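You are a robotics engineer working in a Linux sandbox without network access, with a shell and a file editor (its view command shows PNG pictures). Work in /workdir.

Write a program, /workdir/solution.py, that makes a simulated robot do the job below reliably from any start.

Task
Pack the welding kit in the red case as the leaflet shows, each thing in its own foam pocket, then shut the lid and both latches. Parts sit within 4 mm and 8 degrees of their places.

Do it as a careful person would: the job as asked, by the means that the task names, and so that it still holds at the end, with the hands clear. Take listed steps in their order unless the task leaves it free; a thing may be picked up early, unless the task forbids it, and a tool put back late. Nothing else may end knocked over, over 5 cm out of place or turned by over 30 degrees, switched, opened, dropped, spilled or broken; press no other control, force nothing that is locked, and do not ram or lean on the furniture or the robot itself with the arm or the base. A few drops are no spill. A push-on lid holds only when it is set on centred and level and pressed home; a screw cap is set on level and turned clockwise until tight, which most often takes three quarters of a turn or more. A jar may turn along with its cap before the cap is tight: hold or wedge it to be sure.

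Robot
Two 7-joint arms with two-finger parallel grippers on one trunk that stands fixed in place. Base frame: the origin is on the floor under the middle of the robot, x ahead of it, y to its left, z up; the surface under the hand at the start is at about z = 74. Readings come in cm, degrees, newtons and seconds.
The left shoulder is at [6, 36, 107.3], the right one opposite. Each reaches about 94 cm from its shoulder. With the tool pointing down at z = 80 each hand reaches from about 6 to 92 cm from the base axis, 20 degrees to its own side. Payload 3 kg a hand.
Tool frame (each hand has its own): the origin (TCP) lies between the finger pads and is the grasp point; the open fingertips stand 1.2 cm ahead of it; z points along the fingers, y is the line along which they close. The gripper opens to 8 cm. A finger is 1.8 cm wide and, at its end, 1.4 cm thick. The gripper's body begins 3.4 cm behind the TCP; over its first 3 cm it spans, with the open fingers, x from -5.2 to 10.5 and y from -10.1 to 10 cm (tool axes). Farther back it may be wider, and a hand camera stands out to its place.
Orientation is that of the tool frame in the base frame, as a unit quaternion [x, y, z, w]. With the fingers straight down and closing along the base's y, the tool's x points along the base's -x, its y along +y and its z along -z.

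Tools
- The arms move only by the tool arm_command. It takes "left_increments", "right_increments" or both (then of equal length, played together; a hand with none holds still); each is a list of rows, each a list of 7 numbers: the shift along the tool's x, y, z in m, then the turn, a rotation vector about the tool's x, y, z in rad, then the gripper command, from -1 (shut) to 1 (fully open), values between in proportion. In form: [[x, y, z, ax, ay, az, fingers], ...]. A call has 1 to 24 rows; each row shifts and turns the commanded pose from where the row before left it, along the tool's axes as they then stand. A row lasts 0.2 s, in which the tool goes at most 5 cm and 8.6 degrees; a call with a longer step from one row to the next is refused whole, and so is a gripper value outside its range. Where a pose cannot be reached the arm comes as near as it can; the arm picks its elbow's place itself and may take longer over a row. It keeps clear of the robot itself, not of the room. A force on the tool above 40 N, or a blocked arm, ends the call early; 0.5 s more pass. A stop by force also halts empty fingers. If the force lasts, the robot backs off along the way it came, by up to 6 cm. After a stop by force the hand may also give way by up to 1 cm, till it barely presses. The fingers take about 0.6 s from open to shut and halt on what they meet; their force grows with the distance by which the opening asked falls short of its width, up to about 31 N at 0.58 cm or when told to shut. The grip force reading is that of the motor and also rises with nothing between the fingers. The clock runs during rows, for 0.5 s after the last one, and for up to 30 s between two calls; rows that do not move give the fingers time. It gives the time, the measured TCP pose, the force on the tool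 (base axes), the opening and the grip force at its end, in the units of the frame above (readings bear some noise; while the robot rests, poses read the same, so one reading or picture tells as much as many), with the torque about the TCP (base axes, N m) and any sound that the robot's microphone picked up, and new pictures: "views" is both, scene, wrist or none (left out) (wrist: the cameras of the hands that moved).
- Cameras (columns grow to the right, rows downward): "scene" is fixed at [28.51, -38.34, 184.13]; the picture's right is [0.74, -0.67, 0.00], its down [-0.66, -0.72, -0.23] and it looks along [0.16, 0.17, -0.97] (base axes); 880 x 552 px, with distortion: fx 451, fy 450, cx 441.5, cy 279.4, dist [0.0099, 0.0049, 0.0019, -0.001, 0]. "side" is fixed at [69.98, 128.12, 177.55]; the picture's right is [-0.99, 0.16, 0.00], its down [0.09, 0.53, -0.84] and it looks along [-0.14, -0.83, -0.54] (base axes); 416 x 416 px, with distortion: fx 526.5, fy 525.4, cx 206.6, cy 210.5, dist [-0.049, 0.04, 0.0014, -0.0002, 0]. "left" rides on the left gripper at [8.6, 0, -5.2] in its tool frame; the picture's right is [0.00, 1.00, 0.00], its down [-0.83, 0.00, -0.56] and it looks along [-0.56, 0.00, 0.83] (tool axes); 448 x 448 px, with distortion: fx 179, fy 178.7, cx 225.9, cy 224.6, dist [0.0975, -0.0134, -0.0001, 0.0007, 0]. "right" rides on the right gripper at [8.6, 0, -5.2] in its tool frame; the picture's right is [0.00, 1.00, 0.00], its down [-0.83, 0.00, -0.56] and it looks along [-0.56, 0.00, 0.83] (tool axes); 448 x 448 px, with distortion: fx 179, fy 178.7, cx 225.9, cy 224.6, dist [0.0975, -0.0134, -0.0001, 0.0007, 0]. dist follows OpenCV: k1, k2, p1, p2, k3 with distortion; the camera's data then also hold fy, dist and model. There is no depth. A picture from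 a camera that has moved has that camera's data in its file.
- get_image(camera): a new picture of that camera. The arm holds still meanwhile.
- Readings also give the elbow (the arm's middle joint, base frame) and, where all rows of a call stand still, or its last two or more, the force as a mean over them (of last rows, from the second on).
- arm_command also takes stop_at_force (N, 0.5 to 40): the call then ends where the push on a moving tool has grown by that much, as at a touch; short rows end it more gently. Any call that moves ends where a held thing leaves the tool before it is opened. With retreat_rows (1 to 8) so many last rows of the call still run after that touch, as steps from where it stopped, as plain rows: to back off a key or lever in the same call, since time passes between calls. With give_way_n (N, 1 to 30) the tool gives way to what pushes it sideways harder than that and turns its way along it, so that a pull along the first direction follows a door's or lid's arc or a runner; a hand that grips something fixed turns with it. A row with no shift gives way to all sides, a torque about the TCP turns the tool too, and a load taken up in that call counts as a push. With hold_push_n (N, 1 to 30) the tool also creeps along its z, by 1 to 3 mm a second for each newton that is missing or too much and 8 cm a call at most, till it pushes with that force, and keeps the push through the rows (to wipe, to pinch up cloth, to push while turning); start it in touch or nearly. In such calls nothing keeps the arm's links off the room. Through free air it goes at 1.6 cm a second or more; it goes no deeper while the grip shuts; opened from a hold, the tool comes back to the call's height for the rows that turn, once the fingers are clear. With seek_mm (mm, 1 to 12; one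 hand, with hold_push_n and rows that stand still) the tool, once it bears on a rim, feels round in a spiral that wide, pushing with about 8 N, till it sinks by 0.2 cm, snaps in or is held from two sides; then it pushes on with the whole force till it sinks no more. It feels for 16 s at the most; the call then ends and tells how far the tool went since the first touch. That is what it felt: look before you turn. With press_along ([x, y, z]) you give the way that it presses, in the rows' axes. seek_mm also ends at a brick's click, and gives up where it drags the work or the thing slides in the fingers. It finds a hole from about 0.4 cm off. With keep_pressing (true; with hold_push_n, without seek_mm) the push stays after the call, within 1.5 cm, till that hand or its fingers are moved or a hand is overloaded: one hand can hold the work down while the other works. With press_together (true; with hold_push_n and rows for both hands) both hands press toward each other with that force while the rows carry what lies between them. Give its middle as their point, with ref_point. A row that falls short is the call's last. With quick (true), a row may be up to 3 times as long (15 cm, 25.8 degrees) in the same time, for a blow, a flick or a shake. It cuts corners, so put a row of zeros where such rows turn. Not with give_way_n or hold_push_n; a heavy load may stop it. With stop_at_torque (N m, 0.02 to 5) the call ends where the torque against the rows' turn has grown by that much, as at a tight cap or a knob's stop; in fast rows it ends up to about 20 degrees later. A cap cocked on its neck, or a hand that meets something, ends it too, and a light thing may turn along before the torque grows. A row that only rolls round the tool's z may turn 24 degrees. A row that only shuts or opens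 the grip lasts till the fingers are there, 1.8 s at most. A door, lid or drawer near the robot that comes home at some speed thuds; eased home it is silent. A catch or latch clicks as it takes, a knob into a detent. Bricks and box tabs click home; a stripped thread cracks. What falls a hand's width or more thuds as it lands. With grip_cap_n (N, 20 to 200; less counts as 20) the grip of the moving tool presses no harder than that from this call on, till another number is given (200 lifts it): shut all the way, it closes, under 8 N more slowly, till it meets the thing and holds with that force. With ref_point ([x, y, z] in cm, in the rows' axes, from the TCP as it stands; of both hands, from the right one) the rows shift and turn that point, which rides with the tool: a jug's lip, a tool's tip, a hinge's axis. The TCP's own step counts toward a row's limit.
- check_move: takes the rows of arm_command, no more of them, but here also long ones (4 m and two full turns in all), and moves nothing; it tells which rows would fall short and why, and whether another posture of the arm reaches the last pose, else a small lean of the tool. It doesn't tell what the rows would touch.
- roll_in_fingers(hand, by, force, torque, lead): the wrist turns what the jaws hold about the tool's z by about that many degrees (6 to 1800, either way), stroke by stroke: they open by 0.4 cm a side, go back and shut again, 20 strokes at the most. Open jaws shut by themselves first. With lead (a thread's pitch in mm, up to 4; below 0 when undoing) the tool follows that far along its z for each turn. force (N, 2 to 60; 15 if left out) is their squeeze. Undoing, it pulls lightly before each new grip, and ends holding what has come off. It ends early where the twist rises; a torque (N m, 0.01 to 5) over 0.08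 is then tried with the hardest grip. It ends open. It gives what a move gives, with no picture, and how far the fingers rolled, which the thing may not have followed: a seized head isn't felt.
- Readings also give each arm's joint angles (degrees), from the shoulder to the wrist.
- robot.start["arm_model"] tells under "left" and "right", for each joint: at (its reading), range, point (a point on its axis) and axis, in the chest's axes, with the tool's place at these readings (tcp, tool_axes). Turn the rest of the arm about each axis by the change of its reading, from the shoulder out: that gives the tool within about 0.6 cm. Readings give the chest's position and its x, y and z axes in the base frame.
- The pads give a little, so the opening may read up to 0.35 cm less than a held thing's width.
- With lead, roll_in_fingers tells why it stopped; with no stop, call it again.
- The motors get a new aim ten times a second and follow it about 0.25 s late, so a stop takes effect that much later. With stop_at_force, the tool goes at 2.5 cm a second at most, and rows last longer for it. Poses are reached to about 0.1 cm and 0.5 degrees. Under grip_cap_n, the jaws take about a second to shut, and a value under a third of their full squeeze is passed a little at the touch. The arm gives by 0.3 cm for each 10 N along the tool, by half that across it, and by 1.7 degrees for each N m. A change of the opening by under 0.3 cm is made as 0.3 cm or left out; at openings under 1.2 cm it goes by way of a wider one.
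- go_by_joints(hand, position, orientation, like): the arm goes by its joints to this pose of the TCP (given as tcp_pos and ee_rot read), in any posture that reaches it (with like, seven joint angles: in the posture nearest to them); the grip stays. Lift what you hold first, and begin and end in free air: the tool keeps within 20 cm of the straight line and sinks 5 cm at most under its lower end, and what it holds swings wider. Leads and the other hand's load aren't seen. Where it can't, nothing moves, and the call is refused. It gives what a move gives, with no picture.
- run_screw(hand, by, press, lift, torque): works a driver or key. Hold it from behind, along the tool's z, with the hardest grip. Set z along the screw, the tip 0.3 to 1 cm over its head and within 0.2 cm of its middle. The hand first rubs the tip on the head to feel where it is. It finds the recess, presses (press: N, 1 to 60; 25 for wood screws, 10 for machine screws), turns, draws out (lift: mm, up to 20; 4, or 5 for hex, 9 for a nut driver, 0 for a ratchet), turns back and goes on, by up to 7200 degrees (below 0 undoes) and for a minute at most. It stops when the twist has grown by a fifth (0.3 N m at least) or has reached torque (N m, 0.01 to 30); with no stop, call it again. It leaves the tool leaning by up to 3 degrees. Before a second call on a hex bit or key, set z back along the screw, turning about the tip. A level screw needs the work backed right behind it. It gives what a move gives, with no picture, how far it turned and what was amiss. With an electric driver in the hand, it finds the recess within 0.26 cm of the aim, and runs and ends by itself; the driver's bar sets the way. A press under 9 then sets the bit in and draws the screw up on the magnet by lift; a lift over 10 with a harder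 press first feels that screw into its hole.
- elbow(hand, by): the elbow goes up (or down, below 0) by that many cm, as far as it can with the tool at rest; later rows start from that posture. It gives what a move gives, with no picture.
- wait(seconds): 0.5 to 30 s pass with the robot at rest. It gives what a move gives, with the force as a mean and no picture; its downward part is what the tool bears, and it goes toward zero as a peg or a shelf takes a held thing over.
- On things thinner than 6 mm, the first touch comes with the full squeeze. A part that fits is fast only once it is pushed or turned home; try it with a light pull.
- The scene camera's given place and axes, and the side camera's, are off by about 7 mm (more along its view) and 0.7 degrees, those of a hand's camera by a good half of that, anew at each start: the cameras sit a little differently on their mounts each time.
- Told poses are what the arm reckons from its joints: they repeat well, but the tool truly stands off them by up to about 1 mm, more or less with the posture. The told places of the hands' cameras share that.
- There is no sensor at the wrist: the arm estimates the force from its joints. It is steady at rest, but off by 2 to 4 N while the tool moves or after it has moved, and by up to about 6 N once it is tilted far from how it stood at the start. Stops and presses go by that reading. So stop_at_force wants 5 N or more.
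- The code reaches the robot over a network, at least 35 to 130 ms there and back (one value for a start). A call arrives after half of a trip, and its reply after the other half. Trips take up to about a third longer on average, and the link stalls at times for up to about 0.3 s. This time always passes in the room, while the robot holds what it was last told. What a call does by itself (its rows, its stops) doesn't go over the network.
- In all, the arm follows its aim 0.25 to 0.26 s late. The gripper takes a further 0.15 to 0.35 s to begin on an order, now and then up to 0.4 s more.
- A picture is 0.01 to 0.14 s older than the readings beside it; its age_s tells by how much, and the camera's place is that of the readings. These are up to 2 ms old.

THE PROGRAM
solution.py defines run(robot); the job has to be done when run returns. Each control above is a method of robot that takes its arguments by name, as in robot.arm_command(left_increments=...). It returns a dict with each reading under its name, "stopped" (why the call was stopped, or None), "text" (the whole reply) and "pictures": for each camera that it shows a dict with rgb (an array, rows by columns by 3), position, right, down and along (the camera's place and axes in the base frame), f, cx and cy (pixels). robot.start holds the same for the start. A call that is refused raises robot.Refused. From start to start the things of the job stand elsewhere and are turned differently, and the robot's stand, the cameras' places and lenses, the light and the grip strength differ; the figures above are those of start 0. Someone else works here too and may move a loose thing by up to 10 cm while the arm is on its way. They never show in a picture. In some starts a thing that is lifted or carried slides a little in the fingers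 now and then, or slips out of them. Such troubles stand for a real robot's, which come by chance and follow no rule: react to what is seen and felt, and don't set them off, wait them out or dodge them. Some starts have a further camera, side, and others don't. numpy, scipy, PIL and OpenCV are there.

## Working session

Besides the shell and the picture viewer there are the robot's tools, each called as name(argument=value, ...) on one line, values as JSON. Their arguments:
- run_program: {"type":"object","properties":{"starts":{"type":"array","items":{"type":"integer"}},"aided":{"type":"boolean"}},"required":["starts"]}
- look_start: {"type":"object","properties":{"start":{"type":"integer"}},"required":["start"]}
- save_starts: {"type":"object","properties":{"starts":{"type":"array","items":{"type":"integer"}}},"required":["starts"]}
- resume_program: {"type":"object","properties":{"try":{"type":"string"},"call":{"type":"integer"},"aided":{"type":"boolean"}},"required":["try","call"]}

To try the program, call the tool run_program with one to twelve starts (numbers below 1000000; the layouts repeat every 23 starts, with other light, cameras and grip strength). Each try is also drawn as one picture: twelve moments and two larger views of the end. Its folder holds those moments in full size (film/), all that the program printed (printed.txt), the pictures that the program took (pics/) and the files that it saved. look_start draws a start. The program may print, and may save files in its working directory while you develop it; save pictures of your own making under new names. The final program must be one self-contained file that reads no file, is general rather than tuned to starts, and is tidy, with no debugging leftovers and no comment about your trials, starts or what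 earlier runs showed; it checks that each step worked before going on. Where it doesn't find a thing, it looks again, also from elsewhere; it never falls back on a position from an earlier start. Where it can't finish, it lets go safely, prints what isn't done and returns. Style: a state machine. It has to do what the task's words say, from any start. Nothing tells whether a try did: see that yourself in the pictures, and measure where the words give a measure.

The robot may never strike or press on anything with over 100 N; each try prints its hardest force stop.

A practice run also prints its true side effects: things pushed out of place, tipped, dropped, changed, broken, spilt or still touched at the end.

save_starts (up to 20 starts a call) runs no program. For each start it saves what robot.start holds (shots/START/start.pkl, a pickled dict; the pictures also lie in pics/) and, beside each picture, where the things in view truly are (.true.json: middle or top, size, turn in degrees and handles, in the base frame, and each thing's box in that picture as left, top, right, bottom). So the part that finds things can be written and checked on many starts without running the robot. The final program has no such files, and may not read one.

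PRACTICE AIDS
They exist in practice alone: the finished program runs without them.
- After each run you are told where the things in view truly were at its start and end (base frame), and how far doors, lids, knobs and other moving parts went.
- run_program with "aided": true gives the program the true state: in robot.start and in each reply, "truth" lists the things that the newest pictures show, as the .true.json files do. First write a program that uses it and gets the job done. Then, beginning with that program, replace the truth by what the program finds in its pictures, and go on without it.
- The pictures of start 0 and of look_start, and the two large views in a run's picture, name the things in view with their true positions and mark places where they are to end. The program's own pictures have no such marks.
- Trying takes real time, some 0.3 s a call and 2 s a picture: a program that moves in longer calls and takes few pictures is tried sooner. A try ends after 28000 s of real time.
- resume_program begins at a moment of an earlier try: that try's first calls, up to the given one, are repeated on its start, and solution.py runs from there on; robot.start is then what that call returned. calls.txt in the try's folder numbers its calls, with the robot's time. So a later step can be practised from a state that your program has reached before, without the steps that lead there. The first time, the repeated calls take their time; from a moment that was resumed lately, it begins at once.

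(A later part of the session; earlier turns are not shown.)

```bash
cd /workdir; cat src/a_geometry.py src/b_models.py
```

```text
"""Packs the pipe welding kit into its case, shuts the lid and closes both latches.

Lengths are in cm and angles in degrees. A frame is a 4 x 4 matrix. The case's frame lies in
the middle of the foam's top, with x toward the hinge and z up. A part's frame lies under its
middle as it stands in its pocket.
"""
import itertools
from dataclasses import dataclass, replace
from enum import Enum, auto

import cv2
import numpy as np
from scipy import ndimage
from scipy.sparse.csgraph import dijkstra
from scipy.spatial.transform import Rotation


# ---------------------------------------------------------------------------- geometry

def frame(at=(0, 0, 0), turn=(0, 0, 0)):
    """The frame at a point, turned by a rotation vector."""
    result = np.eye(4)
    result[:3, :3] = cv2.Rodrigues(np.radians(np.asarray(turn, float)))[0]
    result[:3, 3] = at
    return result


def shift(x=0.0, y=0.0, z=0.0):
    return frame((x, y, z))


def spin(x=0.0, y=0.0, z=0.0):
    return frame(turn=(x, y, z))


def inverse(pose):
    return np.linalg.inv(pose)


def carry(pose, points):
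    return np.asarray(points, float) @ pose[:3, :3].T + pose[:3, 3]


def unit(vectors):
    return vectors / np.maximum(np.linalg.norm(vectors, axis=-1, keepdims=True), 1e-9)


def turn_of(pose):
    return Rotation.from_matrix(pose[:3, :3]).as_rotvec(degrees=True)


def heading(pose):
    return np.degrees(np.arctan2(pose[1, 0], pose[0, 0]))


def level(pose, height):
    """The frame set upright at a height."""
    return frame((*pose[:2, 3], height), (0, 0, heading(pose)))


def slant(pose):
    """The angle between a frame's z and the vertical, up or down."""
    return np.degrees(np.arccos(min(1.0, abs(pose[2, 2]))))


def apart(a, b):
    """The distance and the angle between two frames."""
    return np.linalg.norm(a[:3, 3] - b[:3, 3]), np.linalg.norm(turn_of(inverse(a) @ b))


def turned(pose, turn):
    """The frame turned about its own origin by a rotation vector in the outer axes."""
    return frame(pose[:3, 3], turn) @ shift(*-pose[:3, 3]) @ pose


def turn_between(a, b):
    """The shortest rotation vector that takes the direction a to b."""
    axis = np.cross(a, b)
    return unit(axis) * np.degrees(np.arctan2(np.linalg.norm(axis), np.dot(a, b)))


def tool(at, yaw=0.0, lean=(0, 0, 0)):
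    """A tool pose with the fingers down. At yaw 0 its camera is on the robot's side."""
    return frame(at, lean) @ spin(z=yaw) @ spin(y=180)


def circle(count):
    angles = np.arange(count) * 2 * np.pi / count
    return np.c_[np.cos(angles), np.sin(angles), np.zeros(count)]


def spread(low, high, step):
    """The middles of equal stretches, none longer than step, from low to high."""
    count = max(1, int(np.ceil((high - low) / step)))
    return low + (np.arange(count) + 0.5) * (high - low) / count


@dataclass
class Solid:
    """A box, or a cylinder about its frame's z."""
    pose: np.ndarray
    half: np.ndarray
    round: bool = False
    colour: str = ""

    def moved(self, pose):
        return replace(self, pose=pose @ self.pose)

    def local(self, points):
        return (points - self.pose[:3, 3]) @ self.pose[:3, :3]

    def distance(self, points):
        local = np.abs(self.local(points))
        if self.round:
            local = np.stack([np.hypot(local[..., 0], local[..., 1]), local[..., 2]], -1)
        over = local - self.half[-local.shape[-1]:]
        return np.linalg.norm(np.maximum(over, 0), axis=-1) + np.minimum(over.max(-1), 0)

    def met(self, eye, points, grow=0.0):
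        """Where each ray enters, as a share of the way from eye to its point, else infinity."""
        start = self.local(eye)
        way = self.local(points) - start + 1e-9
        half = np.maximum(self.half + grow, 1e-3)
        a, b = (-half - start) / way, (half - start) / way
        enter, leave = np.minimum(a, b).max(-1), np.maximum(a, b).min(-1)
        if self.round:
            square = way[..., 0] ** 2 + way[..., 1] ** 2
            middle = -(way[..., :2] @ start[:2]) / square
            depth = middle ** 2 - (start[:2] @ start[:2] - half[0] ** 2) / square
            reach = np.sqrt(np.maximum(depth, 0))
            enter, leave = np.maximum(enter, middle - reach), np.minimum(leave, middle + reach)
        return np.where((enter < leave) & (leave > 0), enter, np.inf)

    def shell(self, step):
        """Points all over the surface."""
        lines = [np.linspace(-h, h, int(np.ceil(2 * h / step)) + 1) for h in self.half]
        if self.round:
            ring = circle(max(8, int(2 * np.pi * self.half[0] / step))) * self.half[0]
            points = np.vstack([ring + (0, 0, z) for z in lines[2]])
        else:
            points = np.stack(np.meshgrid(*lines), -1).reshape(-1, 3)
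            points = points[np.isclose(np.abs(points), self.half).any(1)]
        return carry(self.pose, points)

    def outline(self, eye, step):
        """Points on the outline as seen from eye: their places, tangents and outward ways."""
        eye, half, axes, found = self.local(eye), self.half, np.eye(3), []
        if self.round:
            ring = circle(max(12, int(2 * np.pi * half[0] / step)))
            side_seen = ring @ eye > half[0]
            for sign in (-1, 1):
                rim = ring[side_seen != (sign * eye[2] > half[2])]
                found.append((rim * half[0] + sign * half[2] * axes[2], np.cross(axes[2], rim),
                              rim + sign * axes[2]))
            off = np.hypot(eye[0], eye[1])
            for sign in (-1, 1) if off > half[0] else ():
                angle = np.arctan2(eye[1], eye[0]) + sign * np.arccos(half[0] / off)
                out = np.array([np.cos(angle), np.sin(angle), 0])
                points = out * half[0] + spread(-half[2], half[2], step)[:, None] * axes[2]
                found.append((points, points * 0 + axes[2], points * 0 + out))
        else:
            for k, a, b in itertools.product(range(3), (-1, 1), (-1, 1)):
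                i, j = (k + 1) % 3, (k + 2) % 3
                if (a * eye[i] > half[i]) != (b * eye[j] > half[j]):
                    out = a * axes[i] + b * axes[j]
                    points = out * half + spread(-half[k], half[k], step)[:, None] * axes[k]
                    found.append((points, points * 0 + axes[k], points * 0 + out))
        points, along, out = (np.vstack(column) for column in zip(*found or [np.zeros((3, 0, 3))]))
        return carry(self.pose, points), along @ self.pose[:3, :3].T, out @ self.pose[:3, :3].T


def box(x0, x1, y0, y1, z0, z1, colour=""):
    low, high = np.array([x0, y0, z0], float), np.array([x1, y1, z1], float)
    return Solid(frame((low + high) / 2), np.abs(high - low) / 2, False, colour)


def rod(start, end, radius, colour=""):
    start, end = np.asarray(start, float), np.asarray(end, float)
    half = np.array([radius, radius, np.linalg.norm(end - start) / 2])
    return Solid(frame((start + end) / 2, turn_between((0, 0, 1), end - start)), half, True, colour)


def disc(radius, z0, z1, colour="", x=0.0, y=0.0):
    return rod((x, y, z0), (x, y, z1), radius, colour)


def moved(pose, solids):
    return [solid.moved(pose) for solid in solids]


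def clearance(solids, poses, points, enough):
    """For each pose, how far the points that ride on it stay from the solids, up to enough."""
    least = np.full(len(poses), float(enough))
    middle = (points.min(0) + points.max(0)) / 2
    reach = np.linalg.norm(points - middle, axis=1).max()
    middles = poses[:, :3, :3] @ middle + poses[:, :3, 3]
    for solid in solids:
        near = (solid.distance(middles) - reach < least) & (least > -0.5)
        if near.any():
            at = points @ poses[near, :3, :3].transpose(0, 2, 1) + poses[near, None, :3, 3]
            least[near] = np.minimum(least[near], solid.distance(at).min(1))
    return least


def distance(solids, points):
    """How far each point is from the nearest of the solids."""
    return np.min([solid.distance(points) for solid in solids], axis=0)


def cloud(solids, step):
    return np.vstack([solid.shell(step) for solid in solids])


def hidden(solids, eye, points, grow=0.0, share=1.0):
    """Which of the points the solids hide from the eye."""
    result = np.zeros(points.shape[:-1], bool)
    for solid in solids:
        result |= solid.met(eye, points, grow) < share
    return result


# ---------------------------------------------------------------------------- the hand

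FINGERTIP = 1.2
FULL_OPENING = 8.0
CAMERA_AT = np.array([8.6, 0.0, -5.2])
CAMERA_SLANT = 34.0
PALM = [box(-2.1, 2.1, -10.1, 10.1, -10, -3.4), box(-3.1, 3.1, -5, 5, -10, -6.5), box(-5.2, -2, -1.5, 1.5, -8, -4.1)]
CAMERA_BODY = [box(-1.3, 1.3, -1.6, 1.6, -1.9, 0).moved(frame(CAMERA_AT, (0, -CAMERA_SLANT, 0))),
               rod((8, 0, -7), (2.5, 0, -9.5), 0.6)]
WRIST = [disc(4.5, -27, -10), box(-3.2, 3.2, -9.3, 0, -14.7, -10.5), box(-1, 1, 0, 10, -12.5, -10)]


def fingers(opening):
    sections = ((0.9, 1.4, -0.6, FINGERTIP), (1.0, 2.1, -2.0, -0.6), (1.05, 2.7, -3.4, -2.0))
    return [box(-width, width, side * opening / 2, side * (opening / 2 + thickness), back, front)
            for side in (-1, 1) for width, thickness, back, front in sections]


# ---------------------------------------------------------------------------- the case and the bench

BENCH_HEIGHT = 74.0
FOAM_HEIGHT = 2.18
FOAM_TOP = BENCH_HEIGHT + FOAM_HEIGHT
RIM = 1.0
HINGE = (12.0, 0.0, RIM)
LID_OPEN = 105.0
LID_LOW = 30.0
LATCHES = (-11.0, 11.0)


def walls(z0, z1):
    return [box(-11.7, -11.3, -19.2, 19.2, z0, z1), box(11.3, 11.7, -19.2, 19.2, z0, z1),
            box(-11.7, 11.7, -19.2, -18.8, z0, z1), box(-11.7, 11.7, 18.8, 19.2, z0, z1)]


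FOAM = box(-11.3, 11.3, -18.8, 18.8, -FOAM_HEIGHT, 0)
TRAY = walls(-FOAM_HEIGHT, RIM) + [box(-13.2, -11.7, -5.2, 5.2, -1.2, 0.2)]
LID = walls(RIM, 4.8) + [box(-11.7, 11.7, -19.2, 19.2, 4.4, 4.8)]
FLAPS = [box(-17.3, -11.7, y - 1.5, y + 1.5, 2.2, 3.4) for y in LATCHES]

BENCH = box(-21.6, 47.6, -45.7, 150, -6, -FOAM_HEIGHT)
STAND = [box(26.2, 47.6, -25.5, 25.5, 16.2, 18), box(26.2, 47.6, -25.5, -23.7, -FOAM_HEIGHT, 18),
         box(26.2, 47.6, 23.7, 25.5, -FOAM_HEIGHT, 18)]
LEAFLET = box(0, 8, -22.5, 21, 0, 31).moved(shift(26.4, 0, 18.2) @ spin(y=31))
FURNITURE = STAND + [LEAFLET, box(-60, 50, -56, -45.7, -20, 100), box(47.6, 58, -50, 150, -20, 100),
                     box(14, 47.6, 49, 66, -FOAM_HEIGHT, 5.5), box(13, 47.6, 64, 110, -FOAM_HEIGHT, 9),
                     box(24, 47.6, 60, 110, 9, 45)]


def lid_frame(angle):
    """How the lid is moved from shut when it stands open by an angle."""
    return frame(HINGE, (0, angle, 0)) @ inverse(frame(HINGE))


def polygon_edges(corners, step=0.3):
    """Points along a clockwise polygon: their places, tangents and outward ways."""
    corners = np.c_[corners, np.zeros(len(corners))]
    points, along = [], []
    for a, b in zip(corners, np.roll(corners, -1, 0)):
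        length = np.linalg.norm(b - a)
        if length > 0.8:
            points.append(a + spread(0.15, length - 0.15, step)[:, None] * unit(b - a))
            along.append(points[-1] * 0 + unit(b - a))
    return np.vstack(points), np.vstack(along), np.cross((0, 0, 1), np.vstack(along))


def oblong_edges(x0, x1, y0, y1):
    return polygon_edges([(x1, y1), (x1, y0), (x0, y0), (x0, y1)])


def circle_edges(x, y, radius, z=0.0):
    ring = circle(max(12, int(radius * 20)))
    return ring * radius + (x, y, z), np.cross((0, 0, 1), ring), ring


def joined(edge_sets):
    return tuple(np.vstack(column) for column in zip(*edge_sets))


def painted(edges, colour):
    """Edges, with the contrast of the colour that lies inside them."""
    return (*edges, np.tile(CONTRASTS[colour], (len(edges[0]), 1)))


# ---------------------------------------------------------------------------- the kit

# How the colour just outside a thing differs from its own. The fourth figure takes a step of either sign.
CONTRASTS = {"dark": (0.33, 0.33, 0.33, 0), "hole": (0.33, 0.33, 0.33, 0), "white": (-0.33, -0.33, -0.33, 0),
             "metal": (0, 0, 0, 1), "blue": (0.6, 0.3, -0.9, 0), "yellow": (-0.3, -0.3, 0.6, 0),
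             "orange": (-0.7, 0.25, 0.45, 0), "green": (0.45, -0.9, 0.45, 0), "wood": (-0.7, 0, 0.7, 0)}
HUES = {"blue": (-136, 30), "yellow": (50, 14), "orange": (26, 13), "green": (143, 30), "wood": (36, 14)}


@dataclass
class Grip:
    """Where the fingertips take a part, and how wide it is there. At yaw 0 they close along its y."""
    at: tuple
    width: float
    yaws: tuple = tuple(range(0, 360, 15))


@dataclass(eq=False)
class Kind:
    """A sort of part, with its pockets (x, y, yaw). It looks the same after a turn by repeat."""
    name: str
    solids: list
    grips: list
    pockets: list
    depth: float = 1.6
    repeat: float = 0.0
    outlines: list = None
    focus: float = 1.3

    def __post_init__(self):
        self.shell = cloud(self.solids, 0.6)
        self.height = self.shell[:, 2].max()
        self.colours = {solid.colour for solid in self.solids} - {""}
        self.colours -= {"hole", "metal"} if self.colours & {"dark", "green"} else set()
        self.radius = np.hypot(*self.shell[:, :2].T).max()
        self.outlines = self.outlines or [circle_edges(x, y, self.radius + 0.06) for x, y, _ in self.pockets]

    def edges(self, eye):
        """The edges that show from eye."""
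        found = []
        for solid in self.solids:
            if solid.colour:
                edges = painted(solid.outline(eye, np.clip(self.radius / 8, 0.12, 0.5)), solid.colour)
                alike = [other for other in self.solids if other is not solid and other.colour == solid.colour]
                lost = hidden(alike, eye, edges[0], -0.01, np.inf) | hidden(self.solids, eye, edges[0], -0.03)
                found.append([column[~lost] for column in edges])
        return joined(found)


def mark(radius, z, colour, x=0.0, y=0.0):
    return disc(radius, z, z + 0.01, colour, x, y)


def cup(size, radius, height, bore, y):
    return Kind(f"{size} cup die", [disc(radius, 0, height, "dark"), mark(bore, height, "hole")],
                [Grip((0, 0, 1.9), 2 * radius)], [(-3.23, y, 0)])


def nose(size, radius, shoulder, height, tip, y):
    return Kind(f"{size} nose die",
                [disc(radius, 0, shoulder, "dark"), disc(tip, shoulder, height, "dark"), mark(0.41, height, "hole")],
                [Grip((0, 0, shoulder + 0.3), 2 * tip)], [(-8.63, y, 0)])


WELDER = Kind(
    "welder",
    [box(-5.31, -0.6, -4.73, 5.01, 0.1, 4.15, "green"), rod((-0.6, 2.35, 2.15), (11.1, 2.35, 2.15), 1.69, "green"),
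     box(-5.67, -4.5, -5.24, -0.06, 3.9, 4.2, "green"), box(-6.7, -4.5, -5.24, 0, 0, 3.7),
     box(-7.45, -5.31, 0.2, 4.7, 0.4, 3.8), box(-14.55, -7.45, 0.69, 4.19, 1.25, 2.97, "metal"),
     mark(0.36, 2.97, "hole", -12.95, 2.4), mark(0.36, 2.97, "hole", -10.36, 2.4),
     box(0.7, 13.2, -5, -1.6, 0, 2.8), box(11.1, 14.6, -2, 3.2, 1, 3), disc(1.35, 4.15, 5.9, "", -2.7, -0.15)],
    [Grip((-3.68, -1.3, 2.85), 6.16, (90, 270))], [(5.6, 3.48, -90)], 1.6, 360,
    [polygon_edges([(9.9, 18.22), (9.9, 11.07), (10.41, 11.07), (10.41, 8.95), (10.81, 8.95), (10.81, 3.9),
                    (9.92, 3.9), (9.92, -7.86), (8.86, -7.86), (8.86, -11.26), (3.51, -11.26), (3.51, -9.76),
                    (0.46, -9.76), (0.46, 2.91), (3.81, 2.91), (3.81, -7.78), (6.05, -7.78), (6.05, 3.9),
                    (0.19, 3.9), (0.19, 10.33), (5.56, 10.33), (5.56, 11.07), (6.07, 11.07), (6.07, 18.22)])], 3.3)
CUPS = [cup("small", 1.58, 3.1, 1.1, 15.845), cup("medium", 1.88, 3.2, 1.35, 10.54),
        cup("large", 2.28, 3.42, 1.69, 4.433)]
NOSES = [nose("small", 1.58, 1.88, 3.48, 0.91, 15.84), nose("medium", 1.88, 2.0, 3.6, 1.18, 10.535),
         nose("large", 2.28, 2.05, 3.78, 1.53, 4.433)]
COUPLER = Kind("coupler", [disc(1.44, 0, 3.38), mark(1.44, 3.39, "white"), mark(0.98, 3.4, "hole")],
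               [Grip((0, 0, 1.9), 2.88)], [(2.98, 16.055, 0), (2.98, 12.25, 0)], focus=3.3)
BOLT = Kind("bolt", [disc(0.3, 0, 2.5, "metal"), disc(0.65, 2.5, 3.3, "metal"), mark(0.33, 3.3, "hole")],
            [Grip((0, 0, 2.2), 1.3)], [(2.185, y, 0) for y in (-12.785, -14.988, -17.19)],
            outlines=[circle_edges(2.185, y, 0.39) for y in (-12.785, -14.988, -17.19)], focus=3.3)
TAPE = Kind(
    "tape measure",
    [box(-2.45, 2.45, -2.45, 0.25, 0, 2.6, "yellow"), disc(2.2, 0, 2.6, "yellow", 0.25, 0.25),
     disc(1.3, 0, 2.6, "yellow", -1.15, 1.15), box(-2.45, 0.25, 0, 1.15, 0, 2.6, "yellow"),
     box(-1.15, 0.25, 0, 2.45, 0, 2.6, "yellow"), mark(1.46, 2.6, "dark")],
    [Grip((0, -0.4, 1.7), 4.9, (90, 270)), Grip((-0.4, 0, 1.7), 4.9, (0, 180))], [(7.595, -14.99, -90)], 1.2, 360,
    [oblong_edges(5.01, 10.18, -17.58, -12.4)])
MARKER = Kind(
    "marker", [box(-0.75, 0.75, -5, 1.8, 1.02, 1.06, "white"), box(-0.31, 0.31, -5, 1.8, 1.06, 1.5, "white"),
               box(-0.7, 0.7, -5, 1.8, 0, 1.02), rod((0, 1.8, 0.75), (0, 5, 0.75), 0.77, "dark")],
    [Grip((0, y, 0.25), 1.5, (90, 270)) for y in (0, -1.5, 1.5, -3, 3)], [(-5.625, -0.965, -90)], 0.7, 360,
    [oblong_edges(-10.71, -0.54, -1.85, -0.08)])
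FOOT = Kind("stand foot", [box(-4, 4, -1, 1, 0, 2.2, "blue"), mark(0.4, 2.2, "white")],
            [Grip((x, 0, 1.5), 2.0, (0, 180)) for x in (0, -1.5, 1.5, -3, 3)],
            [(-2.02, -8.27, 90), (-8.82, -8.27, 90)], 1.0, 180,
            [oblong_edges(-3.085, -0.96, -12.335, -4.21), oblong_edges(-9.88, -7.755, -12.335, -4.21)])
KEY = Kind(
    "key", [rod((0, -3.6, 0.8), (0, 3.6, 0.8), 0.8, "orange"), rod((0.8, 0, 0.76), (11.2, 0, 0.3), 0.3, "dark")],
    [Grip((0, y, 0.3), 1.6, (90, 270)) for y in (-1.9, 1.9)], [(-5.425, -16.275, 90)], 0.95, 360,
    [polygon_edges([(-1.74, -15.39), (-1.74, -17.16), (-9.09, -17.16), (-9.09, -15.39), (-5.88, -15.39),
                    (-5.88, -4.87), (-4.99, -4.87), (-4.99, -15.39)])])
KIT = [WELDER, *CUPS, *NOSES, COUPLER, BOLT, TAPE, MARKER, FOOT, KEY]  # In the order of the leaflet.
BLOCK = Kind("wooden block", [box(-4.6, 4.6, -1.35, 1.35, 0, 1.8, "wood")], [], [], repeat=180)


@dataclass(eq=False)
class Pocket:
    """A pocket in the foam: the frame of its part in the case's, and the edges of its mouth."""
    kind: Kind
    pose: np.ndarray
    edges: tuple


POCKETS = [Pocket(kind, frame((x, y, -kind.depth), (0, 0, yaw)), painted(outline, "dark"))
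           for kind in KIT for (x, y, yaw), outline in zip(kind.pockets, kind.outlines)]
```

```bash
cd /workdir; cat src/c_vision.py src/d_arm.py
```

```text
# ---------------------------------------------------------------------------- pictures

def camera_frame(picture):
    axes = np.array([picture["right"], picture["down"], picture["along"]], float).T
    return frame(picture["position"], Rotation.from_matrix(axes).as_rotvec(degrees=True))


class View:
    """A hand camera's picture, balanced so that the grey of the bench is about 1."""

    def __init__(self, picture, arm):
        self.arm, self.tool = arm, arm.pose
        self.cover = moved(arm.pose, PALM + fingers(arm.width))
        self.focal = np.array([picture["f"], picture.get("fy", picture["f"])], float)
        self.centre = np.array([picture["cx"], picture["cy"]], float)
        self.lens = picture.get("dist", [0] * 5)
        image = np.asarray(picture["rgb"], np.float32)
        pixels = image[:image.shape[0] * 3 // 5:4, ::4].reshape(-1, 3)
        plain = pixels[(np.ptp(pixels, axis=1) < 0.3 * pixels.max(1)) & (pixels.max(1) > 50)]
        self.image = cv2.GaussianBlur(image / np.median(plain if len(plain) > 50 else pixels + 1, 0), (0, 0), 0.6)

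    @property
    def pose(self):
        return self.tool @ self.arm.camera @ self.arm.mount

    @property
    def eye(self):
        return self.pose[:3, 3]

    def project(self, points, pose=None):
        pose = self.pose if pose is None else pose
        local = (points - pose[:3, 3]) @ pose[:3, :3]
        x, y = np.moveaxis(np.clip(local[..., :2] / np.maximum(local[..., 2:], 1e-3), -1.6, 1.6), -1, 0)
        k1, k2, p1, p2, k3 = self.lens
        r = x * x + y * y
        gain = 1 + r * (k1 + r * (k2 + r * k3))
        bent = [x * gain + 2 * p1 * x * y + p2 * (r + 2 * x * x), y * gain + 2 * p2 * x * y + p1 * (r + 2 * y * y)]
        return np.stack(bent, -1) * self.focal + self.centre

    def sample(self, pixels):
        pixels = pixels.astype(np.float32)
        return cv2.remap(self.image, pixels[..., 0], pixels[..., 1], cv2.INTER_CUBIC, None, cv2.BORDER_REPLICATE)

    def sees(self, points, solids=(), grow=0.15):
        pixels = self.project(points)
        inside = ((pixels > 5) & (pixels < np.array(self.image.shape[1::-1]) - 6)).all(-1)
        inside &= (points - self.eye) @ self.pose[:3, 2] > 2
        inside[inside] = ~(hidden(self.cover, self.eye, points[inside], 0.3)
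                           | hidden(solids, self.eye, points[inside], grow))
        return inside

    def edges(self, points, along, out, contrast, reach):
        """Looks across each model edge, up to reach pixels, for the strongest step of its contrast.

        Gives where that lies, the way across the edge and how clear the step is, from 0 to 1.
        """
        pixels = self.project(points)
        tangent = unit(self.project(points + 0.01 * along) - pixels)
        across = tangent[:, ::-1] * (1, -1)
        across *= np.sign(((self.project(points + 0.01 * out) - pixels) * across).sum(1, keepdims=True) + 1e-12)
        offsets = np.arange(-round(reach * 4) - 4, round(reach * 4) + 5) / 4
        lines = pixels[:, None] + offsets[:, None] * across[:, None]
        colours = sum(self.sample(lines + side * tangent[:, None]) for side in (-1, 0, 1)) / 3
        steps = colours[:, 6:] - colours[:, :-6]
        steps = (steps * contrast[:, None, :3]).sum(-1) + np.abs(steps.mean(-1)) * contrast[:, 3:]
        best, rows = steps[:, 1:-1].argmax(1) + 1, np.arange(len(points))
        before, peak, after = (steps[rows, best + k] for k in (-1, 0, 1))
        clear = np.clip(peak / (colours.mean((1, 2)) + 0.15) / 0.04 - 0.4, 0, 1) * (peak >= np.maximum(before, after))
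        offset = offsets[best + 3] + (clear > 0) * (after - before) / (8 * np.abs(2 * peak - before - after) + 1e-9)
        return pixels + offset[:, None] * across, across, clear


def adjust(misses, weights, start, doubt, scale):
    """The values near zero, within their doubt, that make the misses (pixels) small; outliers count little."""
    values = start.copy()
    for _ in range(3):
        miss = misses(values)
        slopes = np.stack([(misses(values + step) - miss) / 1e-3 for step in np.eye(len(values)) * 1e-3], 1)
        weighted = slopes.T * weights / (1 + (miss / scale) ** 2) ** 2
        values -= np.linalg.solve(weighted @ slopes + np.diag(doubt ** -2), weighted @ miss + values / doubt ** 2)
    return values


@dataclass
class Fit:
    """A fitted frame, the share of the edges in view that agree with it, and how many were in view."""
    pose: np.ndarray
    agreement: float = 0.0
    count: int = 0


def fit(views, model, pose, doubt, reaches, solids=(), axes=np.eye(4), arm=None):
    """Fits a thing's frame to the edges of its model, and the mount of an arm's camera if one is given.

    The doubt tells how far the thing may be shifted along the axes, and turned about them.
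    """
    pivot = axes.copy()
    pivot[:3, 3] = pose[:3, 3]
    rest = inverse(pivot) @ pose
    doubt = np.r_[doubt, [0.3] * 3 + [0.5] * 3 if arm else []]
    values = np.r_[np.zeros(6), np.r_[arm.mount[:3, 3], turn_of(arm.mount)] if arm else []]

    def placed(v):
        return pivot @ frame(v[:3], v[3:6]) @ rest

    def misses(v):
        now, mount = placed(v), frame(v[6:9], v[9:]) if arm else None
        return np.concatenate([
            ((view.project(carry(now, points), view.tool @ arm.camera @ mount if arm else None) - found) * across).sum(1)
            for view, points, found, across, _ in matches])

    for reach in reaches:
        pose, matches = placed(values), []
        for view in views:
            edges = model(carry(inverse(pose), view.eye))
            points, along, out, contrast = (column[view.sees(carry(pose, edges[0]), solids)] for column in edges)
            if len(points):
                matches.append((view, points, *view.edges(
                    carry(pose, points), along @ pose[:3, :3].T, out @ pose[:3, :3].T, contrast, reach)))
        if not matches:
            return Fit(pose)
        clear = np.concatenate([match[-1] for match in matches])
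        values = adjust(misses, 2 * clear, values, doubt, max(0.6, reach / 2))
        if arm:
            arm.mount = frame(values[6:9], values[9:])
    slack = np.concatenate([0.3 + 0.025 * view.focal[0] / np.linalg.norm(carry(pose, points) - view.eye, axis=1)
                            for view, points, *_ in matches])
    return Fit(placed(values), np.mean(clear * np.clip(2 - np.abs(misses(values)) / slack, 0, 1)), len(clear))


def plane_points(pose, xs, ys, z):
    return carry(pose, np.stack([*np.meshgrid(xs, ys), np.full((len(ys), len(xs)), z)], -1))


def redness(colours):
    red, green, blue = np.moveaxis(colours, -1, 0)
    return np.clip(((red - np.maximum(green, blue)) / (red + 0.1) - 0.25) * 5, 0, 1) * (green < 1.4 * blue + 0.05)


def spot_case(view):
    """The case's frame, roughly, from its red rim; and how well that matches, up to 1."""
    cell = 0.3
    xs, ys = np.arange(0, 100, cell), np.arange(-80, 50, cell)
    points = plane_points(np.eye(4), xs, ys, BENCH_HEIGHT + FOAM_HEIGHT + RIM)
    red = (redness(view.sample(view.project(points))) * view.sees(points)).astype(np.float32)
    span = np.arange(-90, 91) * cell
    best = (-np.inf, None)
    for yaw in np.arange(-45, 46, 1.5):
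        local = np.abs(plane_points(spin(z=-yaw), span, span, 0))
        inset = np.minimum(11.5 - local[..., 0], 19 - local[..., 1])
        rim, within = np.abs(inset) < 0.3, (inset > 1.2) & (inset < 3)
        match = cv2.filter2D(red, -1, (rim / rim.sum() - within / within.sum()).astype(np.float32),
                             borderType=cv2.BORDER_CONSTANT)
        row, column = np.unravel_index(match.argmax(), match.shape)
        if match.max() > best[0]:
            best = match.max(), frame((xs[column], ys[row], BENCH_HEIGHT + FOAM_HEIGHT), (0, 0, yaw))
    return best[1], best[0]


class TopView:
    """The views merged into one picture from above, sharp at a height over the bench."""

    CELL = 0.2

    def __init__(self, views, bench, height, solids):
        xs, ys = np.arange(-21.2, 46, self.CELL), np.arange(-45, 58, self.CELL)
        points = plane_points(bench, xs, ys, height - FOAM_HEIGHT)
        total, weights = np.zeros(points.shape), np.full(points.shape[:2], 1e-12)
        for view in views:
            far = np.linalg.norm(view.eye - points, axis=-1)
            steep = (view.eye[2] - points[..., 2]) / far
            seen = (steep > 0.45) & (far < 42)
            seen[seen] = view.sees(points[seen], solids)
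            weight = seen * steep ** 10 / far ** 2
            total += weight[..., None] * view.sample(view.project(points))
            weights += weight
        self.points, self.seen, self.yaw = points, weights > 1e-9, heading(bench)
        nearest = ndimage.distance_transform_edt(~self.seen, return_distances=False, return_indices=True)
        shades = np.log(np.maximum(total / weights[..., None], 0) + 0.1)[tuple(nearest)].astype(np.float32)
        self.light = shades.mean(-1)
        self.tint = (shades - self.light[..., None]) @ np.exp(np.radians([0, 120, 240]) * 1j)

    def showing(self, colour):
        """How strongly each cell shows a colour."""
        if colour in HUES:
            hue, spread_of_hue = HUES[colour]
            off = np.angle(self.tint * np.exp(-1j * np.radians(hue)), deg=True)
            return np.minimum(np.abs(self.tint), 0.7) * np.exp(-(off / spread_of_hue) ** 2)
        return self.light * (-1 if colour in ("dark", "hole") else 1) - 0.5 * np.abs(self.tint)

    def match(self, kind, rest):
        """How well the kind's colours match at each cell, with its frame at rest over that cell."""
        cells = int((kind.radius + 3) / self.CELL)
        points = plane_points(np.eye(4), *[np.arange(-cells, cells + 1) * self.CELL] * 2, 0)
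        tops = np.array([solid.moved(rest).met(np.array([0, 0, 1e3]), points) for solid in kind.solids])
        colours = np.where(np.isfinite(tops.min(0)), np.array([s.colour for s in kind.solids])[tops.argmin(0)], "")
        scores = []
        for colour in kind.colours:
            inside = (colours == colour) | (colours == "hole") & (colour == "dark")
            if inside.any():
                around = ndimage.binary_dilation(inside, iterations=2 if kind.radius < 1.5 else 4) & ~inside
                scores.append(cv2.filter2D(self.showing(colour).astype(np.float32), -1,
                                           (inside / inside.sum() - around / around.sum()).astype(np.float32)))
        return np.prod(np.maximum(scores, 0), axis=0) ** (1 / len(scores))

    def guesses(self, kind, rest, free, count):
        """Frames in which a part of that kind may rest, at up to count places among the free cells."""
        yaws = np.arange(0, kind.repeat or (1 if rest[2, 2] > 0.9 else 360), 10)
        scores = np.array([self.match(kind, spin(z=yaw) @ rest) for yaw in yaws])
        best = scores.max(0) * (self.seen & free)
        rows, columns = np.nonzero((best == ndimage.maximum_filter(best, 13)) & (best > 0.02))
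        for k in np.argsort(-best[rows, columns])[:count]:
            by_yaw = scores[:, rows[k], columns[k]]
            peaks = (by_yaw >= np.maximum(np.roll(by_yaw, 1), np.roll(by_yaw, -1))) & (by_yaw > 0.85 * by_yaw.max())
            for yaw in yaws[peaks][np.argsort(-by_yaw[peaks])[:4]]:
                yield frame((*self.points[rows[k], columns[k], :2], BENCH_HEIGHT), (0, 0, self.yaw + yaw)) @ rest


# ---------------------------------------------------------------------------- the arms

class Setback(Exception):
    """A step did not work out as planned."""


@dataclass
class Load:
    """A part in the fingers, with its frame in the tool's and the width at which it is held."""
    kind: Kind
    pose: np.ndarray
    width: float


class Arm:
    """One arm: its readings, its kinematics with the elbow up, and its moves."""

    BODY = [(cloud(PALM, 1.2), 0.3), (cloud(CAMERA_BODY, 1.0), 0.3), (cloud(WRIST, 1.6), 0.5)]
    ELBOW_PLAY = np.array([0.5, 0.5, 1, 1, 1, 1.5, 1.5, 1.5, 1.5, 1.5, 1])
    CENTRING = np.array([0, 0, 1.0, 0, 0.15, 0, 0])
    JOINT_MARGINS = np.array([[10, -10], [8, -8], [20, -20], [30, -5], [20, -20], [8, -8], [10, -10]])

    def __init__(self, robot, side):
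        self.robot, self.side = robot, side
        model = robot.start["arm_model"][side]
        chest = frame(robot.start["chest position"])
        chest[:3, :3] = np.transpose(robot.start["chest axes"])
        self.rest_angles = np.array(model["at"], float)
        self.limits = np.array(model["range"], float) + self.JOINT_MARGINS
        self.pivots = carry(chest, model["point"])
        self.axes = unit(np.array(model["axis"]) @ chest[:3, :3].T)
        self.shoulder, self.sense = self.pivots[0], np.sign(self.axes[0, 2])
        self.column = disc(11, -35, 8).moved(frame(self.shoulder))
        self.parking = tool(self.shoulder + (32, 0, 20))
        self.read(robot.start)
        self.camera = inverse(self.pose) @ camera_frame(robot.start["pictures"][side])
        self.mount = np.eye(4)
        self.load = None
        self.rest_pose = self.aim = self.pose
        self.opening = min(self.width, FULL_OPENING)

    def read(self, reply):
        self.reply = reply
        self.pose = frame(reply[self.side + "_tcp_pos"],
                          Rotation.from_quat(reply[self.side + "_ee_rot"]).as_rotvec(degrees=True))
        self.width = reply[self.side + "_width"]
        self.force = np.array(reply[self.side + "_contact_force"], float)
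        self.angles = np.array(reply[self.side + "_joint angles"], float)

    # Kinematics

    def chain(self, angles):
        """The joints' points and axes and the tool's pose, for each row of joint angles."""
        motion = np.tile(np.eye(4), (len(angles), 1, 1))
        pivots, axes = [], []
        for pivot, axis, change in zip(self.pivots, self.axes, np.radians(angles - self.rest_angles).T):
            pivots.append(motion[:, :3, :3] @ pivot + motion[:, :3, 3])
            axes.append(motion[:, :3, :3] @ axis)
            step = np.tile(np.eye(4), (len(angles), 1, 1))
            step[:, :3, :3] = Rotation.from_rotvec(change[:, None] * axis).as_matrix()
            step[:, :3, 3] = pivot - step[:, :3, :3] @ pivot
            motion = motion @ step
        return np.stack(pivots, 1), np.stack(axes, 1), motion @ self.rest_pose

    def postures(self, poses):
        """The joint angles for each pose, and whether the arm reaches it well inside its ranges."""
        poses = np.array(poses)
        wrists = poses[:, :3, 3] - 21 * poses[:, :3, 2] - self.shoulder
        bearing = np.degrees(np.arctan2(wrists[:, 1], wrists[:, 0]))
        yaw = np.degrees(np.arctan2(-poses[:, 0, 1] - poses[:, 1, 0], poses[:, 1, 1] - poses[:, 0, 0]))
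        middle = self.limits[6].mean()
        angles = np.tile([0.0, 0, 0, 125, 0, 55, 0], (len(poses), 1))
        angles[:, 0] = self.sense * bearing
        angles[:, 6] = middle + (self.sense * (bearing - yaw) - middle + 180) % 360 - 180
        for pull in np.geomspace(0.3, 3e-4, 14):
            pivots, axes, reached = self.chain(angles)
            twist = Rotation.from_matrix(poses[:, :3, :3] @ reached[:, :3, :3].transpose(0, 2, 1)).as_rotvec()
            miss = np.c_[(poses - reached)[:, :3, 3] / 30, twist]
            slopes = np.concatenate([np.cross(axes, reached[:, None, :3, 3] - pivots) / 30, axes], 2)
            change = np.linalg.solve(slopes @ slopes.transpose(0, 2, 1) + pull * np.diag(self.CENTRING + 0.02),
                                     slopes @ miss[..., None] - pull * (self.CENTRING * np.radians(angles))[..., None])
            angles += np.degrees(np.clip(change[..., 0], -0.5, 0.5))
        inside = ((angles >= self.limits[:, 0]) & (angles <= self.limits[:, 1])).all(1)
        return angles, inside & (np.abs(miss).max(1) < 0.002)

    def links(self, angles):
        """Balls that cover the links: their middles for each row of joint angles, and their radii."""
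        pivots, axes, _ = self.chain(angles)
        wrist, inward, back = pivots[:, 5], axes[:, 5] * self.sense, unit(pivots[:, 3] - pivots[:, 5])
        back = axes[:, 4] * np.sign((axes[:, 4] * back).sum(1, keepdims=True))
        balls = [(wrist + along * back + aside * inward, radius) for along, aside, radius in (
            (0, 1, 5.5), (0, 7.5, 5.8), (7, 7.5, 5.5), (14, 5, 6.5), (21, 1.5, 7), (29, 0, 7), (36, 0, 7.5))]
        balls += [(pivots[:, 3] + aside * axes[:, 3], 7.5) for aside in (-5, 5)]
        balls += [(pivots[:, 2], 7.5), ((pivots[:, 2] + pivots[:, 0]) / 2, 7)]
        return np.stack([middle for middle, _ in balls], 1), np.array([radius for _, radius in balls])

    def room_in(self, angles, solids, opening, load=None, enough=1.5):
        """How much room the arm has to spare in each posture; below zero if it touches."""
        middles, radii = self.links(angles)
        poses = self.chain(angles)[2]
        spare = np.minimum((distance(solids, middles) - radii - self.ELBOW_PLAY).min(1), enough)
        clouds = [(cloud(fingers(opening), 0.5), 0.0)] + self.BODY
        for points, pad in clouds + ([(carry(load.pose, load.kind.shell), 0.0)] if load else []):
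            free = spare > -0.5
            spare[free] = np.minimum(spare[free],
                                     clearance(solids + [self.column], poses[free], points, enough + pad) - pad)
        return spare

    def room(self, poses, solids, opening, load=None, enough=1.5):
        """How much room the arm has to spare at each pose; far below zero where it cannot reach."""
        _, first, same = np.unique(np.round(poses, 3) + 0.0, axis=0, return_index=True, return_inverse=True)
        angles, reachable = self.postures(np.array(poses)[first])
        spare = np.full(len(first), -99.0)
        if reachable.any():
            spare[reachable] = self.room_in(angles[reachable], solids, opening, load, enough)
        return spare[same.ravel()]

    def solids(self, pose=None):
        """The arm as an obstacle, where it is or with its tool at a pose."""
        middles, radii = self.links(self.angles[None] if pose is None else self.postures([pose])[0])
        hand = PALM + CAMERA_BODY + WRIST + fingers(self.width)
        hand += moved(self.load.pose, self.load.kind.solids) if self.load else []
        return (moved(self.pose if pose is None else pose, hand) + [self.column]
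                + [disc(r + 1, -r, r).moved(frame(middle)) for middle, r in zip(middles[0], radii)])

    # Moves

    def command(self, rows, **options):
        self.read(self.robot.arm_command(**{self.side + "_increments": rows}, **options))
        return self.reply["stopped"]

    def row(self, step=np.eye(4)):
        return [*map(float, step[:3, 3] / 100), *map(float, np.radians(turn_of(step))),
                float(np.clip(2 * self.opening / FULL_OPENING - 1, -1, 1))]

    def travel(self, *goals, step=2.0, turn=4.0, **options):
        """Goes straight through the poses, in rows of at most step and turn. Tells whether it was stopped."""
        poses = [self.aim]
        for goal in goals:
            start, change = poses[-1], inverse(poses[-1]) @ goal
            count = max(1, int(np.ceil(max(np.divide(apart(start, goal), (step, turn))) - 1e-6)))
            poses += [start @ frame(change[:3, 3] * share, turn_of(change) * share)
                      for share in np.arange(1, count + 1) / count]
        rows = [self.row(inverse(a) @ b) for a, b in zip(poses, poses[1:])]
        for first in range(0, len(rows), 24):
            if self.command(rows[first:first + 24], **options):
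                self.aim = self.pose
                return True
        self.aim = poses[-1]
        return False

    def move(self, *goals, **options):
        """Goes straight through the poses, where nothing should be in the way."""
        self.travel(*goals, **options)
        self.check_arrival()

    def swing(self, pose, angles):
        """Goes by the joints to a pose in a posture."""
        self.read(self.robot.go_by_joints(hand=self.side, position=pose[:3, 3].tolist(), like=angles.tolist(),
                                          orientation=Rotation.from_matrix(pose[:3, :3]).as_quat().tolist()))
        self.aim = pose
        self.check_arrival()

    def check_arrival(self):
        far, angle = apart(self.pose, self.aim)
        if self.reply["stopped"] or far > 1.0 or angle > 4:
            self.aim = self.pose
            raise Setback(f"the {self.side} arm did not get through ({self.reply['stopped'] or 'out of reach'})")

    def grip(self, opening, squeeze=200):
        self.opening = float(np.clip(opening, 0, FULL_OPENING))
        self.command([self.row()] * 4, grip_cap_n=squeeze)

    def look(self):
        self.command([self.row()], views="wrist")
        return View(self.reply["pictures"][self.side], self)
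```

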